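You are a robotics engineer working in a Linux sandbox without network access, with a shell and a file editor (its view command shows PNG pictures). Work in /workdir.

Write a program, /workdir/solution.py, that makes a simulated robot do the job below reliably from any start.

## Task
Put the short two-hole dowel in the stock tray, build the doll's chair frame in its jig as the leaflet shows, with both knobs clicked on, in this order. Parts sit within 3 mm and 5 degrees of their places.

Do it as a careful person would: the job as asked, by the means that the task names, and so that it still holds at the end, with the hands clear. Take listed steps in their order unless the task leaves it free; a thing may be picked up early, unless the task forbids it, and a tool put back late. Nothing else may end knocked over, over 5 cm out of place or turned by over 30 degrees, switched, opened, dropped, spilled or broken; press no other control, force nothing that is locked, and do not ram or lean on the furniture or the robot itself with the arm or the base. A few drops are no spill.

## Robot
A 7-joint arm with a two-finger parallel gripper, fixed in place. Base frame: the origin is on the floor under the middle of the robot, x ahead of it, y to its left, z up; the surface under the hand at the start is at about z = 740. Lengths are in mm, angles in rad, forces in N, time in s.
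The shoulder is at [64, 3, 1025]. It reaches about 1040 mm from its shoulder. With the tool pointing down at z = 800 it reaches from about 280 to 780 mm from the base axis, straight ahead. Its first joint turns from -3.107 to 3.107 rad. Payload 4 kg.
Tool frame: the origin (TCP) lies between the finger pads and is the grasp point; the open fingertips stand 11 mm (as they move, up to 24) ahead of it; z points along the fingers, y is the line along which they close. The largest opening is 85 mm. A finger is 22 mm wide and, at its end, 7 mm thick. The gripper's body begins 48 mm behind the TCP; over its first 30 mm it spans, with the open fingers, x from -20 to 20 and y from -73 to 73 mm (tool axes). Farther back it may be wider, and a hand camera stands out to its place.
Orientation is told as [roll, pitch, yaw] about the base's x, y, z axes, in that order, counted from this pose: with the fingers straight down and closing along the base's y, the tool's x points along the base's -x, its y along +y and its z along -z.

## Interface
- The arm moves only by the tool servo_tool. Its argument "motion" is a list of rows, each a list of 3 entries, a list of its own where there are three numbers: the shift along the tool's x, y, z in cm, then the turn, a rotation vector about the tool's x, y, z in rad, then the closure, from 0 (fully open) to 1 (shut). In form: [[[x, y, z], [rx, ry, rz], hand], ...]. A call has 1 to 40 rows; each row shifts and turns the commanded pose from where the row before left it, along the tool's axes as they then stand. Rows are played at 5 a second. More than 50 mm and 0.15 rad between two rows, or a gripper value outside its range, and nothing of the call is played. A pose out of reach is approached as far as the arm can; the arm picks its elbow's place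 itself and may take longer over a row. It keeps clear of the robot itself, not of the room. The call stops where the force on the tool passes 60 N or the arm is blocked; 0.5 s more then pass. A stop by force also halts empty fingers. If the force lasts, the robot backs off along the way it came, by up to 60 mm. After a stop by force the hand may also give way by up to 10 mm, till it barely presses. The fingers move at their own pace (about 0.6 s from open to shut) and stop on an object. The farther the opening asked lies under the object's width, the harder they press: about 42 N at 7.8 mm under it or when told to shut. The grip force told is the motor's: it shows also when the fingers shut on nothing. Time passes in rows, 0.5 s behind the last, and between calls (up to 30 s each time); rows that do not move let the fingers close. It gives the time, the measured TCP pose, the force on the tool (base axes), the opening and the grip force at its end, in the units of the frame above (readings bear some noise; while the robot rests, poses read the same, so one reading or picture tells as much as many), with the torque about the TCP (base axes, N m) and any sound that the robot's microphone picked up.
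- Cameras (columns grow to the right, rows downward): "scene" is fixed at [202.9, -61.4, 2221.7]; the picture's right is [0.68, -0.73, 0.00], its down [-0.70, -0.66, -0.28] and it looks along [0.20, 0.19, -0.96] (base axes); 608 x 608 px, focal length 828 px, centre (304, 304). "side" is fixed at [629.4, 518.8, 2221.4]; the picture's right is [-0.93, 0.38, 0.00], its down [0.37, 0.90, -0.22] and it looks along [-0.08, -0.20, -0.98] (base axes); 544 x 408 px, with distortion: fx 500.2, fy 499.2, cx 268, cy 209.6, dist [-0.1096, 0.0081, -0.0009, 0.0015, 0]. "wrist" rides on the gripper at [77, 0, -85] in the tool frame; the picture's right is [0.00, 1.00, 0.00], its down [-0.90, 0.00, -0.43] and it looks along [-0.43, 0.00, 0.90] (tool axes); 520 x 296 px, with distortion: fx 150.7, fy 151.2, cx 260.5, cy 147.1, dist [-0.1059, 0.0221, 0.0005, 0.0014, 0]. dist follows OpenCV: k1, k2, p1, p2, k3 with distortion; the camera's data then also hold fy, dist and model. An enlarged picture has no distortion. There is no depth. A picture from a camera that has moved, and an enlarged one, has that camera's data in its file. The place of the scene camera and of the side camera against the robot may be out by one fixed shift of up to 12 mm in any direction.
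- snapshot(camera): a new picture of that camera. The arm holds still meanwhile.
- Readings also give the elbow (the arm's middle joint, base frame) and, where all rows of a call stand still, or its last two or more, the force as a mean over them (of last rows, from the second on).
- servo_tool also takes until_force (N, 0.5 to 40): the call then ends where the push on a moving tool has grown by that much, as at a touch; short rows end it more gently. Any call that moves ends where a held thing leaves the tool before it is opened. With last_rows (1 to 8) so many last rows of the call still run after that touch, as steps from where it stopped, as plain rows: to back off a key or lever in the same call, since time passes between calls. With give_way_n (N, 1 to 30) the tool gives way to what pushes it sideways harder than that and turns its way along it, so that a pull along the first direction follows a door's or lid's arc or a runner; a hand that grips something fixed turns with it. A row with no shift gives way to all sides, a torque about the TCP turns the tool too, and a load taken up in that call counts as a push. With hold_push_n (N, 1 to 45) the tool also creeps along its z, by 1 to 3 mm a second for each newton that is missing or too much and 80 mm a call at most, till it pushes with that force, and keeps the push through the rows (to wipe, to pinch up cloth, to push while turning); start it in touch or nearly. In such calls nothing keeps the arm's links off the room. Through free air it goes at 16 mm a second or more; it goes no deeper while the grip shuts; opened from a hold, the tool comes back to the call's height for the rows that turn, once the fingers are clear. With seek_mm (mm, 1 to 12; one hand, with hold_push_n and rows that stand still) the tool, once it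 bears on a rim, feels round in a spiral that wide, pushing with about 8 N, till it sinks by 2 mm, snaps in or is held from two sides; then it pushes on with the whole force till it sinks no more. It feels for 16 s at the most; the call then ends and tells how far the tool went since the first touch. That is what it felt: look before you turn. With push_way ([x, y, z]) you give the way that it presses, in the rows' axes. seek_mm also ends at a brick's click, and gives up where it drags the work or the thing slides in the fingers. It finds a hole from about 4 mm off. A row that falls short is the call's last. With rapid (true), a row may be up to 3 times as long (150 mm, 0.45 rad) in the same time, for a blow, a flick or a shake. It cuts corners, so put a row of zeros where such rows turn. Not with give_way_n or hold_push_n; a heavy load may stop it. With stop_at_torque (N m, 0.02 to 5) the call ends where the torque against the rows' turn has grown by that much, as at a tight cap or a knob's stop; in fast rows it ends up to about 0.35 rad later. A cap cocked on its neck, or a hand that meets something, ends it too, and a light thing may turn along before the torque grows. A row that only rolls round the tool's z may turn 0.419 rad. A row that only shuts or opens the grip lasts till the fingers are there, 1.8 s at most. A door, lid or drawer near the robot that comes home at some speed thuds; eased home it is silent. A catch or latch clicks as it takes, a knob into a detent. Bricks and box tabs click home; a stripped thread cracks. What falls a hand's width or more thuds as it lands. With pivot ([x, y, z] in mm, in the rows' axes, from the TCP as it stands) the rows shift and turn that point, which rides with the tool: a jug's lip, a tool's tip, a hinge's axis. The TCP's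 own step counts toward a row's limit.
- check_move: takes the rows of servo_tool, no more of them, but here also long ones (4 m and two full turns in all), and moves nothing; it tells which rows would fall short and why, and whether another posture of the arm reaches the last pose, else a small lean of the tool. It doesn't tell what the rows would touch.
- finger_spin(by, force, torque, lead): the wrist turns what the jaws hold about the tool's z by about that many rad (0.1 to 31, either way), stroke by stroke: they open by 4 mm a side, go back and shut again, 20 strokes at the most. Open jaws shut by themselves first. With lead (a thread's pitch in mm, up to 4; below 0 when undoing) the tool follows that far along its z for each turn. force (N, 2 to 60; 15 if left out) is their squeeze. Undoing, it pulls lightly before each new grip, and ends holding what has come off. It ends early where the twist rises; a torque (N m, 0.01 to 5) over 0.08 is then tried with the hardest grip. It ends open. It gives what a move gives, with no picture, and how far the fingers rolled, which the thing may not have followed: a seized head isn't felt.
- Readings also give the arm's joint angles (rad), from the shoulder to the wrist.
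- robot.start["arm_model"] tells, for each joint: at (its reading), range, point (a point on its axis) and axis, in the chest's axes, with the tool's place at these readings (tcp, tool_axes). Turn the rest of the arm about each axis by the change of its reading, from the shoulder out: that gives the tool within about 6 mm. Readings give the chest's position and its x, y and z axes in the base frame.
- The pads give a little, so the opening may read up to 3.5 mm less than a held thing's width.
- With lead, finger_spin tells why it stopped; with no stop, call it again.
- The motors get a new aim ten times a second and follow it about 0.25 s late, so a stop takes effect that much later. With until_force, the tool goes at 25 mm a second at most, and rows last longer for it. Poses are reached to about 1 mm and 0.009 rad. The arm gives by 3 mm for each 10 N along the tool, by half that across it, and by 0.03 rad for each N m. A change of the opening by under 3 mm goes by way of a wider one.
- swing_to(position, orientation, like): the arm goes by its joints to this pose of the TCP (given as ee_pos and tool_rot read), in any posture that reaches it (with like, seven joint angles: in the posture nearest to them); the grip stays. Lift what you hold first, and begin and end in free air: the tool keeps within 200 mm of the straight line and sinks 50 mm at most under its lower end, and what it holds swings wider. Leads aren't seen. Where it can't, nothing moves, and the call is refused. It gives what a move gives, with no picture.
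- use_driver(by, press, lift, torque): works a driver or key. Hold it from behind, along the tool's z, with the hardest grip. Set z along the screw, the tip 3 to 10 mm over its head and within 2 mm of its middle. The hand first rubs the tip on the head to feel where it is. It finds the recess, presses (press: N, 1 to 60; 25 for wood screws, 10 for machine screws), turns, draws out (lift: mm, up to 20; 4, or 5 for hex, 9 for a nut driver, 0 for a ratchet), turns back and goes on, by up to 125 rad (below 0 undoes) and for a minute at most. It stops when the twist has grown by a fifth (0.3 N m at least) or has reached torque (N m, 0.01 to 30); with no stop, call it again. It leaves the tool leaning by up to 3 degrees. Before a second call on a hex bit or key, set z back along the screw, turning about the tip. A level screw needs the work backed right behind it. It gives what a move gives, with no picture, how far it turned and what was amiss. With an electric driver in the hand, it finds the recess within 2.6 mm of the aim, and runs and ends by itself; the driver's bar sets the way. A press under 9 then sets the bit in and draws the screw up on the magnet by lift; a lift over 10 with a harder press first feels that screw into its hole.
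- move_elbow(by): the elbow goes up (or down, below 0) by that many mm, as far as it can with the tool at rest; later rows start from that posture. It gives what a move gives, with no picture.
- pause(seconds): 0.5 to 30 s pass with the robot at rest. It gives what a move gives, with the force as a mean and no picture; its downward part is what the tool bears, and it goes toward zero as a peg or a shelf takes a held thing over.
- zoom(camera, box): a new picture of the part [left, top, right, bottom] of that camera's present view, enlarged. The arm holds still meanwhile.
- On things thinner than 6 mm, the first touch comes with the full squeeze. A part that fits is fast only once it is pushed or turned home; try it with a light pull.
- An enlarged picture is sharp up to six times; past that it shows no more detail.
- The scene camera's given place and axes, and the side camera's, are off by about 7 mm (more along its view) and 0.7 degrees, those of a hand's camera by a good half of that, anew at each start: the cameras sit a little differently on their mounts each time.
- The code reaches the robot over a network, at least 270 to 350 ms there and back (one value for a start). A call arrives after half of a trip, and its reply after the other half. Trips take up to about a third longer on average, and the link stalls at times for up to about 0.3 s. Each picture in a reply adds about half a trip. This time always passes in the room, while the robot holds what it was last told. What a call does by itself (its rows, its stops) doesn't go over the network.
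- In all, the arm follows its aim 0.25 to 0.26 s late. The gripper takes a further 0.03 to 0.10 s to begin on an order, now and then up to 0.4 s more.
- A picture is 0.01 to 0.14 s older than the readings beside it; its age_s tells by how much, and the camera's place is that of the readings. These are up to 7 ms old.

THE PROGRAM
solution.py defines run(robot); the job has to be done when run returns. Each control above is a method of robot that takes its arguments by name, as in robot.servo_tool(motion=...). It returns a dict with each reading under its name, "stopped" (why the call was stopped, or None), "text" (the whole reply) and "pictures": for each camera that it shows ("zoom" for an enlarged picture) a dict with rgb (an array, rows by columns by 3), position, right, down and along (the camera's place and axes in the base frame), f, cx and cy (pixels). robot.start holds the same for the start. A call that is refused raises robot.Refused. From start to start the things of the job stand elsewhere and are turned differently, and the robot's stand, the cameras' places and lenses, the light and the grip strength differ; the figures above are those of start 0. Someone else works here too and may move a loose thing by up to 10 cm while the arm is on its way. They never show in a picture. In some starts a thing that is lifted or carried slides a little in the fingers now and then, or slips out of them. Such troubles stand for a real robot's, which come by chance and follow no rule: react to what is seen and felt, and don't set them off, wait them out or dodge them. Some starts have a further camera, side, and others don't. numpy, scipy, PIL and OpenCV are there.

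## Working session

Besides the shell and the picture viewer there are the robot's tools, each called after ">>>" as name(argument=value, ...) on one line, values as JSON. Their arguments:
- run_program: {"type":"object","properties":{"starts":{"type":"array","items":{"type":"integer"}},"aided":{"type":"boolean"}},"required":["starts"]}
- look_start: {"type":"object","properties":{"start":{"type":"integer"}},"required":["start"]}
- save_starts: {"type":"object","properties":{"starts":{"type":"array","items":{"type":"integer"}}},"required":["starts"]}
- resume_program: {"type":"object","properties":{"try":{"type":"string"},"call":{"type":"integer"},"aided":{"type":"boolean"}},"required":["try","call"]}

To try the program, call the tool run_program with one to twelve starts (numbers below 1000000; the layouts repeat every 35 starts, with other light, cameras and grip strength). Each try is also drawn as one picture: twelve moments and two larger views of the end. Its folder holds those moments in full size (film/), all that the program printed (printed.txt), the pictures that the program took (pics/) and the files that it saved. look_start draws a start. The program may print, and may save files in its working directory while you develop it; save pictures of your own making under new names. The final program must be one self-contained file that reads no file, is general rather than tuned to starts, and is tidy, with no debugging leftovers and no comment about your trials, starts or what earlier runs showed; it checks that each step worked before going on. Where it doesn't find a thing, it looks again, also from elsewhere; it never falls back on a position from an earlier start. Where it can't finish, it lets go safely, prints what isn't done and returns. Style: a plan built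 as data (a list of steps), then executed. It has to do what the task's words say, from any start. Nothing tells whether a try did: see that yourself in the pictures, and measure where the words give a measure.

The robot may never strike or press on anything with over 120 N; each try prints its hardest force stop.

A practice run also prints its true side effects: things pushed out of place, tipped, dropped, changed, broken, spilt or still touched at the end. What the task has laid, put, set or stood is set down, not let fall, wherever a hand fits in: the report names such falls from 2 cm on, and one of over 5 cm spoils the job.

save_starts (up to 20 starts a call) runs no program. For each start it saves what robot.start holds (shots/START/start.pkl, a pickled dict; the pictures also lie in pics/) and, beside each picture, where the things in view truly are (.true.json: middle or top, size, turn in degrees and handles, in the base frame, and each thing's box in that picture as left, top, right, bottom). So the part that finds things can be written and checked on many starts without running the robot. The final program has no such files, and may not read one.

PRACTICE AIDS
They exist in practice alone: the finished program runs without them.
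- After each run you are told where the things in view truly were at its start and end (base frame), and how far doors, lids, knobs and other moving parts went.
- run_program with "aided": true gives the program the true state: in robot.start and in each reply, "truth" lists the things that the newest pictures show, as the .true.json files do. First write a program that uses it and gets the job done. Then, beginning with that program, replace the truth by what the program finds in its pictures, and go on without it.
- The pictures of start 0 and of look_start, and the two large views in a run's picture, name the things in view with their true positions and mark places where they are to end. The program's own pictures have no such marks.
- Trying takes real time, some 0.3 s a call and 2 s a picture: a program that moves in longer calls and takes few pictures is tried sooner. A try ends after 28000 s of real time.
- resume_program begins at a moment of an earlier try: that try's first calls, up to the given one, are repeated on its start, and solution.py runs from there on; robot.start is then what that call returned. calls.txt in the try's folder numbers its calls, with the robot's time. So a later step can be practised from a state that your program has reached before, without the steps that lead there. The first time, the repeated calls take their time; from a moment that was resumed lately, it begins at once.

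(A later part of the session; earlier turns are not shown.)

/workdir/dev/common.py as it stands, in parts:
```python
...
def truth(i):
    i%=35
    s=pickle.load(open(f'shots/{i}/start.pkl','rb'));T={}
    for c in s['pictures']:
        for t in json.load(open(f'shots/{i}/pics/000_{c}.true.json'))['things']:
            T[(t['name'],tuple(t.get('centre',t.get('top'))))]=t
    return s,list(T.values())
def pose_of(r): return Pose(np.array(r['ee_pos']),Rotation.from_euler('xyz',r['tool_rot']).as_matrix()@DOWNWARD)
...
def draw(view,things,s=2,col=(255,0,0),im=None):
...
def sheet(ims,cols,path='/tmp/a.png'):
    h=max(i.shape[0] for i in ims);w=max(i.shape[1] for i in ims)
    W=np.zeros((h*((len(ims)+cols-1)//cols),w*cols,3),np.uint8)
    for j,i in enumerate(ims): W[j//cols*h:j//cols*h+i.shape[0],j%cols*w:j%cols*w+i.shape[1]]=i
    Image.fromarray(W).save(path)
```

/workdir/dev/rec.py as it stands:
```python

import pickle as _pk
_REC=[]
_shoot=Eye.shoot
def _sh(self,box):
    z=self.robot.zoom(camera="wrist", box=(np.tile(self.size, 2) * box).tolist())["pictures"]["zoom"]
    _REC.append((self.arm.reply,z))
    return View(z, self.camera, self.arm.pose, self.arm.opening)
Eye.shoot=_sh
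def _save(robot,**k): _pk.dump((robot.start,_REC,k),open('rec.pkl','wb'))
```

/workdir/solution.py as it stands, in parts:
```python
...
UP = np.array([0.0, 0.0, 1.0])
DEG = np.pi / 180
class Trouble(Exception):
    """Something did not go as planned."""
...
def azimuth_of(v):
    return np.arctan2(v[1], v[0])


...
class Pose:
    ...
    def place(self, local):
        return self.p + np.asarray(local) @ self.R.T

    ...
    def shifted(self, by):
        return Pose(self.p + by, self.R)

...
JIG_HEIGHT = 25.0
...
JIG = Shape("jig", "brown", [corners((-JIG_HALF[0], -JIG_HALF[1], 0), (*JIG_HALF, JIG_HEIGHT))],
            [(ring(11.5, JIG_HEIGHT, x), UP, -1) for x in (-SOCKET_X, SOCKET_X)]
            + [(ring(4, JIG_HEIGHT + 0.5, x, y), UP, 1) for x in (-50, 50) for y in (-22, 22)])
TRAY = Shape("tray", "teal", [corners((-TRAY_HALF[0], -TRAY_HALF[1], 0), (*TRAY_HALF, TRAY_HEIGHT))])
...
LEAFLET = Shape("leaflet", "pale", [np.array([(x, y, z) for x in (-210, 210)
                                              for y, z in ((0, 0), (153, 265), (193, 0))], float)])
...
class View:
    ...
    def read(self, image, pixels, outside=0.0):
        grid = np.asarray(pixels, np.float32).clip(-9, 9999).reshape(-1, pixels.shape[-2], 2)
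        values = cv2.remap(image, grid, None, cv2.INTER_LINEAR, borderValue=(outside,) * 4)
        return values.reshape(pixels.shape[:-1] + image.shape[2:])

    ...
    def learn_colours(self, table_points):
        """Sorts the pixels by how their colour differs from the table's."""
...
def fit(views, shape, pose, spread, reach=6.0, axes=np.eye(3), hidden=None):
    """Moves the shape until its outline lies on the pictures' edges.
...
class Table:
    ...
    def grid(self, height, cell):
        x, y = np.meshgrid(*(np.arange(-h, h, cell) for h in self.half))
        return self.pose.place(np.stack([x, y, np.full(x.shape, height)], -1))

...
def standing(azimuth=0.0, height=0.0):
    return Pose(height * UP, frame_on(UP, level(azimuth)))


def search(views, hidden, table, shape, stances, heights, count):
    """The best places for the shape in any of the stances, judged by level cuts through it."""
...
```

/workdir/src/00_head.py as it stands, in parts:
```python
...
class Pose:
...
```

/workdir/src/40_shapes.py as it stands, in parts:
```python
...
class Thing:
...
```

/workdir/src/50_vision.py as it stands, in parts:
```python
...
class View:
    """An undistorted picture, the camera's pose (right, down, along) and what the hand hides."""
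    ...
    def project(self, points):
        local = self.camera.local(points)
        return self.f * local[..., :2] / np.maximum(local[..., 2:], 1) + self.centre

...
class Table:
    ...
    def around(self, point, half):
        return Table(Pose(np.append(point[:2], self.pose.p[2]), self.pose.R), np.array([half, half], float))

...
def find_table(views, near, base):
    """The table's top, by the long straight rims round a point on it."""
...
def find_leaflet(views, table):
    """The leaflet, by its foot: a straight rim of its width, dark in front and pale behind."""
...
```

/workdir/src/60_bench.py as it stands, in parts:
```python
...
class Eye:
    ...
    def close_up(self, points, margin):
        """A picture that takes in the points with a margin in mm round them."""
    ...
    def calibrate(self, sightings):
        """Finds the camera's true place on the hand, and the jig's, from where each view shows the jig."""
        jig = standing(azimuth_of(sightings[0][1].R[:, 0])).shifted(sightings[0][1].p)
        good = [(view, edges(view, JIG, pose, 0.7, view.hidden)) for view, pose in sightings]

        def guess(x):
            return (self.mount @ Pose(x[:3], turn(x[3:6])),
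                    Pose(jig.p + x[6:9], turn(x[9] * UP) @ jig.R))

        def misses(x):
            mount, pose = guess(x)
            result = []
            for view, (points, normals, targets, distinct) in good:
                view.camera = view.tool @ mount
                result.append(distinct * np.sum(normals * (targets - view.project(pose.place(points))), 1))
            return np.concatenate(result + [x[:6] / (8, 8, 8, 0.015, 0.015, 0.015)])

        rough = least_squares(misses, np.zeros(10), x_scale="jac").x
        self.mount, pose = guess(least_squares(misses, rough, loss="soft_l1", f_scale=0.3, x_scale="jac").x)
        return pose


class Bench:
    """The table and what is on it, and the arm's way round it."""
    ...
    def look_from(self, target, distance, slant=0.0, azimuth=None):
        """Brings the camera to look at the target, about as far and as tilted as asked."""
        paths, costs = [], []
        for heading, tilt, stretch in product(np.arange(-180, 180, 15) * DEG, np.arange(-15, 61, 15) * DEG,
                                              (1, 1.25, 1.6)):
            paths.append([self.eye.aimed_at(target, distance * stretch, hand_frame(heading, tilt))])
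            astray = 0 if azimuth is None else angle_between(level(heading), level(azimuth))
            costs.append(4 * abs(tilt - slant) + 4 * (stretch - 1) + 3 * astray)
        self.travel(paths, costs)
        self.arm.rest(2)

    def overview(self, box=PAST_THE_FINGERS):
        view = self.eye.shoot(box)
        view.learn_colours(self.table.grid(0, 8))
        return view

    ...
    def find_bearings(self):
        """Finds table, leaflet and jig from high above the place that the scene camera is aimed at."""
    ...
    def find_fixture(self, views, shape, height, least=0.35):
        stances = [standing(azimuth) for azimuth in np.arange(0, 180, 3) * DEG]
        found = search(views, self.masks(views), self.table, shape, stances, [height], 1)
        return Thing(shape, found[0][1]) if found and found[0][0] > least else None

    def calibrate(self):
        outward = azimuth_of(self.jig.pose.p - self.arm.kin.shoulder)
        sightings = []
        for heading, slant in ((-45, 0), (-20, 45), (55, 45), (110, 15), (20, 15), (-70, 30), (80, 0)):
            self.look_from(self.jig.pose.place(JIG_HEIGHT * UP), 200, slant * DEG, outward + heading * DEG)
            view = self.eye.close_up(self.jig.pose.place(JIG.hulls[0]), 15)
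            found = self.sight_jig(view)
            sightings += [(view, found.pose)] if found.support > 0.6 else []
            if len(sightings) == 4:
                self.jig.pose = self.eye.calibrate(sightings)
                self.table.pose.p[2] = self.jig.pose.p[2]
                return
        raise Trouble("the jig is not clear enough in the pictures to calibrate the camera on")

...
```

```bash
cd /workdir && python - <<'E'
s=open('src/60_bench.py').read()
a=s.index('    def calibrate(self):');
s=s[:a]+'''    def calibrate(self, views):
        """Calibrates the camera on all the views that show the jig well."""
        sightings = [(view, self.sight_jig(view)) for view in views]
        sightings = [(view, found.pose) for view, found in sightings if found.support > 0.7 and found.count > 80]
        if len(sightings) < 4:
            raise Trouble("the jig is not clear enough in the pictures to calibrate the camera on")
        self.jig.pose = self.eye.calibrate(sightings)
        self.table.pose.p[2] = self.jig.pose.p[2]
        for view in views:
            view.camera = view.tool @ self.eye.mount

    def sight_jig(self, view):
        stances = [standing(azimuth_of(self.jig.pose.R[:, 0]) + change * DEG) for change in range(-4, 5, 2)]
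        found = search([view], [view.hidden], self.table.around(self.jig.pose.p, 170), JIG, stances, [24], 1)
        spread = np.array([10, 10, 10, 0.02, 0.02, 0.03])
        return max((fit([view], JIG, pose, spread, reach) for pose in [self.jig.pose] + [p for _, p in found]
                    for reach in (4, 8)), key=lambda option: option.support * option.count)

    def jig_views(self):
        """Pictures of the jig from above and from two sides."""
        outward = azimuth_of(self.jig.pose.p - self.arm.kin.shoulder)
        views = []
        for heading, slant, distance in ((0, 0, 200), (-70, 45, 250), (70, 45, 250)):
            self.look_from(self.jig.pose.place(JIG_HEIGHT * UP), distance, slant * DEG, outward + heading * DEG)
            views.append(self.eye.close_up(self.jig.pose.place(JIG.hulls[0]), 15))
            views[-1].learn_colours(self.table.grid(0, 8))
        return views

    def table_views(self):
        """Pictures that cover the table."""
        views = []
        for x, y in ((-0.62, 0.25), (-0.62, -0.55), (0, -0.55), (0, 0.05), (0.62, 0.2), (0.62, -0.55)):
            self.look_from(self.table.pose.place((*(self.table.half * (x, y)), 0)), 380)
            views.append(self.overview())
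        return views
'''
s=s.replace("costs.append(4 * abs(tilt - slant) + 4 * (stretch - 1) + 3 * astray)","costs.append(5 * abs(tilt - slant) + 4 * (stretch - 1) + 1.5 * astray)")
s=s.replace('''        jig = standing(azimuth_of(sightings[0][1].R[:, 0])).shifted(sightings[0][1].p)
''','''        jig = standing(azimuth_of(sightings[0][1].R[:, 0])).shifted(sightings[0][1].p)
''')
open('src/60_bench.py','w').write(s)
E
cat > dev/main3.py <<'E'
def run(robot):
    b=Bench(robot)
    try:
        m0=b.eye.mount
        V=b.find_bearings()
        V+=b.jig_views()
        V+=b.table_views()
        b.calibrate(V); print((b.table.half*2).round(),b.jig.pose.p.round(1),round(azimuth_of(b.jig.pose.R[:,0])/DEG,2),(b.eye.mount.p-m0.p).round(1),b.arm.reply['t'])
    except Trouble as e: print(e)
    finally: _save(robot)
E
cat src/*.py dev/rec.py dev/main3.py > solution.py
```

```text
(no output)
```

>>> run_program(starts=[1,2,3,4,16,29])

```text
start 1: the program ran to its end; ended at 82 s after 34 calls; force stops 0; side effects: none; picture: runs/010_start1/film.png
truly, at the start (base frame, mm): short two-hole dowel middle [596.0, -39.0, 753.0], turned 105.0 degrees; stock tray inside top [399.0, 247.0, 745.0], turned -51.0 degrees; knobbed rod middle [756.0, -29.0, 758.0], turned 25.0 degrees; four-hole rail middle [709.0, -49.0, 765.0], turned -64.0 degrees; frame bead middle [429.0, 570.0, 751.0], turned -83.0 degrees; frame bead middle [110.0, 410.0, 751.0], turned 48.0 degrees; corded sleeve middle [417.0, 363.0, 774.0], turned 107.0 degrees; knobbed rod middle [802.0, -7.0, 758.0], turned 25.0 degrees; four-hole rail middle [846.0, 18.0, 765.0], turned -64.0 degrees; frame bead middle [455.0, 490.0, 751.0], turned 71.0 degrees; frame bead middle [593.0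, 450.0, 751.0], turned 49.0 degrees; corded sleeve middle [735.0, 262.0, 774.0], turned 48.0 degrees; end knob middle [700.0, 304.0, 752.0], turned 130.0 degrees; end knob middle [295.0, 507.0, 752.0], turned 6.0 degrees; stock tray middle [399.0, 247.0, 755.0], turned -51.0 degrees
truly, at the end (base frame, mm): short two-hole dowel middle [596.0, -39.0, 753.0], turned 105.0 degrees; stock tray inside top [399.0, 247.0, 745.0], turned -51.0 degrees; knobbed rod middle [756.0, -29.0, 758.0], turned 25.0 degrees; four-hole rail middle [709.0, -49.0, 765.0], turned -64.0 degrees; frame bead middle [429.0, 570.0, 751.0], turned -83.0 degrees; frame bead middle [110.0, 410.0, 751.0], turned 48.0 degrees; corded sleeve middle [417.0, 363.0, 774.0], turned 107.0 degrees; knobbed rod middle [802.0, -7.0, 758.0], turned 25.0 degrees; four-hole rail middle [846.0, 18.0, 765.0], turned -64.0 degrees; frame bead middle [455.0, 490.0, 751.0], turned 71.0 degrees; frame bead middle [593.0, 450.0, 751.0], turned 49.0 degrees; corded sleeve middle [735.0, 262.0, 774.0], turned 48.0 degrees; end knob middle [700.0, 304.0, 752.0], turned 130.0 degrees; end knob middle [295.0, 507.0, 752.0], turned 6.0 degrees; long dowel rest middle [752.0, -27.0, 748.0], turned -64.0 degrees
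[1080.  705.] [565.5 283.  739.7] 135.07 [ 2.7  2.2 10.2] 80.9

start 2: the program ran to its end; ended at 80 s after 34 calls; force stops 0; side effects: none; picture: runs/010_start2/film.png
truly, at the start (base frame, mm): short two-hole dowel middle [622.0, -15.0, 753.0], turned 130.0 degrees; stock tray inside top [403.0, 262.0, 745.0], turned -45.0 degrees; knobbed rod middle [771.0, 60.0, 758.0], turned 45.0 degrees; four-hole rail middle [733.0, 26.0, 765.0], turned -45.0 degrees; frame bead middle [570.0, 528.0, 751.0], turned -38.0 degrees; frame bead middle [637.0, 456.0, 751.0], turned -116.0 degrees; corded sleeve middle [465.0, 404.0, 774.0], turned -102.0 degrees; knobbed rod middle [807.0, 96.0, 758.0], turned 45.0 degrees; four-hole rail middle [891.0, 173.0, 753.0], turned -38.0 degrees; frame bead middle [292.0, 511.0, 751.0], turned 129.0 degrees; frame bead middle [431.0, 565.0, 751.0], turned 43.0 degrees; corded sleeve middle [333.0, 592.0, 774.0], turned 80.0 degrees; end knob middle [279.0, 658.0, 752.0], turned -175.0 degrees; end knob middle [536.0, 278.0, 752.0], turned 8.0 degrees; stock tray middle [403.0, 262.0, 755.0], turned -45.0 degrees; long dowel rest middle [767.0, 60.0, 748.0], turned -45.0 degrees
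truly, at the end (base frame, mm): short two-hole dowel middle [622.0, -15.0, 753.0], turned 130.0 degrees; stock tray inside top [403.0, 262.0, 745.0], turned -45.0 degrees; knobbed rod middle [771.0, 60.0, 758.0], turned 45.0 degrees; four-hole rail middle [733.0, 26.0, 765.0], turned -45.0 degrees; frame bead middle [570.0, 528.0, 751.0], turned -38.0 degrees; frame bead middle [637.0, 456.0, 751.0], turned -116.0 degrees; corded sleeve middle [465.0, 404.0, 774.0], turned -102.0 degrees; knobbed rod middle [807.0, 96.0, 758.0], turned 45.0 degrees; four-hole rail middle [891.0, 173.0, 753.0], turned -38.0 degrees; frame bead middle [292.0, 511.0, 751.0], turned 129.0 degrees; frame bead middle [431.0, 565.0, 751.0], turned 43.0 degrees; corded sleeve middle [333.0, 592.0, 774.0], turned 80.0 degrees; end knob middle [279.0, 658.0, 752.0], turned -175.0 degrees; end knob middle [536.0, 278.0, 752.0], turned 8.0 degrees; long dowel rest middle [767.0, 60.0, 748.0], turned -45.0 degrees; stock tray middle [403.0, 262.0, 755.0], turned -45.0 degrees
[1070.  690.] [600.8 318.3 739.8] 135.0 [-1.1  0.2  3.6] 79.7

start 3: the program ran to its end; ended at 79 s after 35 calls; force stops 0; side effects: none; picture: runs/010_start3/film.png
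truly, at the start (base frame, mm): short two-hole dowel middle [566.0, -1.0, 753.0], turned -88.0 degrees; stock tray inside top [332.0, 191.0, 745.0], turned -45.0 degrees; knobbed rod middle [726.0, 10.0, 758.0], turned 20.0 degrees; four-hole rail middle [677.0, -6.0, 765.0], turned -69.0 degrees; frame bead middle [493.0, 419.0, 751.0], turned 111.0 degrees; frame bead middle [175.0, 453.0, 751.0], turned -172.0 degrees; corded sleeve middle [432.0, 228.0, 774.0], turned 82.0 degrees; knobbed rod middle [774.0, 27.0, 758.0], turned 20.0 degrees; four-hole rail middle [820.0, 48.0, 765.0], turned -69.0 degrees; frame bead middle [257.0, 456.0, 751.0], turned 112.0 degrees; frame bead middle [399.0, 370.0, 751.0], turned -113.0 degrees; corded sleeve middle [622.0, 290.0, 774.0], turned -50.0 degrees; end knob middle [492.0, 141.0, 752.0], turned -126.0 degrees; end knob middle [252.0, 575.0, 752.0], turned -16.0 degrees; stock tray middle [332.0, 191.0, 755.0], turned -45.0 degrees; long dowel rest middle [723.0, 11.0, 748.0], turned -69.0 degrees
truly, at the end (base frame, mm): short two-hole dowel middle [566.0, -1.0, 753.0], turned -88.0 degrees; stock tray inside top [332.0, 191.0, 745.0], turned -45.0 degrees; knobbed rod middle [726.0, 10.0, 758.0], turned 20.0 degrees; four-hole rail middle [677.0, -6.0, 765.0], turned -69.0 degrees; frame bead middle [493.0, 419.0, 751.0], turned 111.0 degrees; frame bead middle [175.0, 453.0, 751.0], turned -172.0 degrees; corded sleeve middle [432.0, 228.0, 774.0], turned 82.0 degrees; knobbed rod middle [774.0, 27.0, 758.0], turned 20.0 degrees; four-hole rail middle [820.0, 48.0, 765.0], turned -69.0 degrees; frame bead middle [257.0, 456.0, 751.0], turned 112.0 degrees; frame bead middle [399.0, 370.0, 751.0], turned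 -113.0 degrees; corded sleeve middle [622.0, 290.0, 774.0], turned -50.0 degrees; end knob middle [492.0, 141.0, 752.0], turned -126.0 degrees; end knob middle [252.0, 575.0, 752.0], turned -16.0 degrees; long dowel rest middle [723.0, 11.0, 748.0], turned -69.0 degrees
[1055.  685.] [530.2 247.6 740.5] 135.04 [-0.9 -1.4 -4. ] 78.5

start 4: the program ran to its end; ended at 78 s after 35 calls; force stops 0; side effects: none; picture: runs/010_start4/film.png
truly, at the start (base frame, mm): short two-hole dowel middle [574.0, -21.0, 765.0], turned -34.0 degrees; stock tray inside top [309.0, 282.0, 745.0], turned -52.0 degrees; knobbed rod middle [636.0, 66.0, 758.0], turned 55.0 degrees; four-hole rail middle [605.0, 25.0, 765.0], turned -34.0 degrees; frame bead middle [381.0, 487.0, 751.0], turned 112.0 degrees; frame bead middle [400.0, 340.0, 751.0], turned -104.0 degrees; corded sleeve middle [134.0, 508.0, 774.0], turned -123.0 degrees; knobbed rod middle [665.0, 108.0, 758.0], turned 55.0 degrees; four-hole rail middle [698.0, 336.0, 753.0], turned -43.0 degrees; frame bead middle [497.0, 478.0, 751.0], turned 162.0 degrees; frame bead middle [414.0, 415.0, 751.0], turned 19.0 degrees; corded sleeve middle [349.0, 547.0, 774.0], turned 87.0 degrees; end knob middle [198.0, 476.0, 752.0], turned -40.0 degrees; end knob middle [310.0, 666.0, 752.0], turned 100.0 degrees; stock tray middle [309.0, 282.0, 755.0], turned -52.0 degrees
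truly, at the end (base frame, mm): short two-hole dowel middle [574.0, -21.0, 765.0], turned -34.0 degrees; stock tray inside top [309.0, 282.0, 745.0], turned -52.0 degrees; knobbed rod middle [636.0, 66.0, 758.0], turned 55.0 degrees; four-hole rail middle [605.0, 25.0, 765.0], turned -34.0 degrees; frame bead middle [381.0, 487.0, 751.0], turned 112.0 degrees; frame bead middle [400.0, 340.0, 751.0], turned -104.0 degrees; corded sleeve middle [134.0, 508.0, 774.0], turned -123.0 degrees; knobbed rod middle [665.0, 108.0, 758.0], turned 55.0 degrees; four-hole rail middle [698.0, 336.0, 753.0], turned -43.0 degrees; frame bead middle [497.0, 478.0, 751.0], turned 162.0 degrees; frame bead middle [414.0, 415.0, 751.0], turned 19.0 degrees; corded sleeve middle [349.0, 547.0, 774.0], turned 87.0 degrees; end knob middle [198.0, 476.0, 752.0], turned -40.0 degrees; end knob middle [310.0, 666.0, 752.0], turned 100.0 degrees; long dowel rest middle [633.0, 65.0, 748.0], turned -34.0 degrees
[1045.  685.] [530.  318.  739.7] 134.96 [-2.6  0.9 -5.7] 77.7

start 16: the program ran to its end; ended at 87 s after 35 calls; force stops 0; side effects: none; picture: runs/010_start16/film.png
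truly, at the start (base frame, mm): short two-hole dowel middle [314.0, -522.0, 753.0], turned 89.0 degrees; stock tray inside top [329.0, -124.0, 745.0], turned 98.0 degrees; knobbed rod middle [472.0, -477.0, 758.0], turned 8.0 degrees; four-hole rail middle [446.0, -187.0, 753.0], turned 91.0 degrees; frame bead middle [386.0, 147.0, 751.0], turned -115.0 degrees; frame bead middle [608.0, -70.0, 751.0], turned -23.0 degrees; corded sleeve middle [424.0, 79.0, 774.0], turned -31.0 degrees; knobbed rod middle [522.0, -470.0, 758.0], turned 8.0 degrees; four-hole rail middle [611.0, -362.0, 753.0], turned -101.0 degrees; frame bead middle [562.0, 53.0, 751.0], turned 75.0 degrees; frame bead middle [274.0, 229.0, 751.0], turned -131.0 degrees; corded sleeve middle [428.0, 5.0, 774.0], turned -143.0 degrees; end knob middle [633.0, -159.0, 752.0], turned -55.0 degrees; end knob middle [568.0, 121.0, 752.0], turned -40.0 degrees; stock tray middle [329.0, -124.0, 755.0], turned 98.0 degrees; chair frame leaflet middle [809.0, -181.0, 873.0], turned -91.0 degrees
truly, at the end (base frame, mm): short two-hole dowel middle [314.0, -522.0, 753.0], turned 89.0 degrees; stock tray inside top [329.0, -124.0, 745.0], turned 98.0 degrees; knobbed rod middle [472.0, -477.0, 758.0], turned 8.0 degrees; four-hole rail middle [446.0, -187.0, 753.0], turned 91.0 degrees; frame bead middle [386.0, 147.0, 751.0], turned -115.0 degrees; frame bead middle [608.0, -70.0, 751.0], turned -23.0 degrees; corded sleeve middle [424.0, 79.0, 774.0], turned -31.0 degrees; knobbed rod middle [522.0, -470.0, 758.0], turned 8.0 degrees; four-hole rail middle [611.0, -362.0, 753.0], turned -101.0 degrees; frame bead middle [562.0, 53.0, 751.0], turned 75.0 degrees; frame bead middle [274.0, 229.0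, 751.0], turned -131.0 degrees; corded sleeve middle [428.0, 5.0, 774.0], turned -143.0 degrees; end knob middle [633.0, -159.0, 752.0], turned -55.0 degrees; end knob middle [568.0, 121.0, 752.0], turned -40.0 degrees; long dowel rest middle [469.0, -475.0, 748.0], turned -82.0 degrees; stock tray middle [329.0, -124.0, 755.0], turned 98.0 degrees
[1060.  690.] [ 499.7 -150.2  739.7] 90.0 [-3.7 -1.   0.5] 86.6

start 29: the program ran to its end; ended at 79 s after 36 calls; force stops 0; side effects: none; picture: runs/010_start29/film.png
truly, at the start (base frame, mm): short two-hole dowel middle [652.0, -102.0, 763.0], turned -58.0 degrees; stock tray inside top [297.0, 226.0, 745.0], turned -45.0 degrees; knobbed rod middle [702.0, 21.0, 758.0], turned 32.0 degrees; four-hole rail middle [657.0, -3.0, 765.0], turned -59.0 degrees; frame bead middle [355.0, 320.0, 751.0], turned -74.0 degrees; frame bead middle [599.0, 287.0, 751.0], turned -7.0 degrees; corded sleeve middle [352.0, 466.0, 774.0], turned 89.0 degrees; knobbed rod middle [745.0, 48.0, 758.0], turned 32.0 degrees; four-hole rail middle [856.0, 50.0, 753.0], turned 107.0 degrees; frame bead middle [436.0, 241.0, 751.0], turned -161.0 degrees; frame bead middle [254.0, 459.0, 751.0], turned -90.0 degrees; corded sleeve middle [327.0, 381.0, 774.0], turned 175.0 degrees; end knob middle [127.0, 397.0, 752.0], turned -114.0 degrees; end knob middle [331.0, 599.0, 752.0], turned 18.0 degrees; stock tray middle [297.0, 226.0, 755.0], turned -45.0 degrees; long dowel rest middle [698.0, 23.0, 748.0], turned -59.0 degrees
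truly, at the end (base frame, mm): short two-hole dowel middle [652.0, -102.0, 763.0], turned -58.0 degrees; stock tray inside top [297.0, 226.0, 745.0], turned -45.0 degrees; knobbed rod middle [702.0, 21.0, 758.0], turned 32.0 degrees; four-hole rail middle [657.0, -3.0, 765.0], turned -59.0 degrees; frame bead middle [355.0, 320.0, 751.0], turned -74.0 degrees; frame bead middle [599.0, 287.0, 751.0], turned -7.0 degrees; corded sleeve middle [352.0, 466.0, 774.0], turned 89.0 degrees; knobbed rod middle [745.0, 48.0, 758.0], turned 32.0 degrees; four-hole rail middle [856.0, 50.0, 753.0], turned 107.0 degrees; frame bead middle [436.0, 241.0, 751.0], turned -161.0 degrees; frame bead middle [254.0, 459.0, 751.0], turned -90.0 degrees; corded sleeve middle [327.0, 381.0, 774.0], turned 175.0 degrees; end knob middle [127.0, 397.0, 752.0], turned -114.0 degrees; end knob middle [331.0, 599.0, 752.0], turned 18.0 degrees; long dowel rest middle [698.0, 23.0, 748.0], turned -59.0 degrees
[1040.  680.] [494.9 282.8 740.1] 135.02 [ 4.7  1.1 -6.8] 78.0
```

```bash
cd /workdir && cat > dev/load.py <<'E'
exec(open('/workdir/dev/common.py').read())
class Fake:
    def __init__(s,st): s.start=st
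def load(run,n=11):
    """bench after calibration + its views, cached"""
    st,REC,_=pickle.load(open(f'runs/{run}/rec.pkl','rb'))
    b=Bench(Fake(st));m0=b.eye.mount
    V=[View(z,pose_of(r)@m0,pose_of(r),r['grip_width']) for r,z in REC[:n]]
    c=f'/tmp/cal_{run}.pkl'
    if not os.path.exists(c):
        sc=st['pictures']['scene'];eye,along=sc['position'],sc['along'];near=eye+along*(740-eye[2])/along[2]
        for v in V[:2]: v.learn_colours(Table(Pose(near, np.eye(3)), np.array([220, 220])).grid(0, 10))
        b.table=T=find_table(V[:2],near,b.arm.kin.shoulder)
        L=find_leaflet(V[:2],T);b.things=[Thing(LEAFLET,L)]
        b.jig=b.find_fixture(V[:2],JIG,22)
        for v in V[2:]: v.learn_colours(T.grid(0,8))
        b.calibrate(V)
        pickle.dump([(P.p,P.R) for P in (T.pose,L,b.jig.pose,b.eye.mount)]+[T.half],open(c,'wb'))
    *P,half=pickle.load(open(c,'rb'));T,L,J,b.eye.mount=[Pose(*p) for p in P]
    b.table=Table(T,half);b.jig=Thing(JIG,J,True);b.things=[Thing(LEAFLET,L),b.jig]
    for v in V: v.camera=v.tool@b.eye.mount; v.learn_colours(b.table.grid(0,8))
    b.REC=REC
    return b,V
E
cat > /tmp/t.py <<'E'
exec(open('/workdir/dev/load.py').read())
ims=[]
for r in ('010_start3','010_start16','010_start29'):
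    b,V=load(r)
    i=int(r.split('start')[1]);t=[t for t in truth(i)[1] if 'tray inside' in t['name']][0]
    tray=Thing(TRAY,standing(t['yaw']*DEG).shifted([*t['top'][:2],740]))
    if i==16: sheet([draw(v,b.things,1) for v in V],3,'/tmp/b.png')
    for v in V[6:8]:
        im=draw(v,[tray],4);c=(v.project(tray.pose.p)*4).astype(int);ims.append(cv2.getRectSubPix(im,(900,560),tuple(map(float,c))))
sheet(ims,2)
E
python /tmp/t.py
```

```text
(no output)
```

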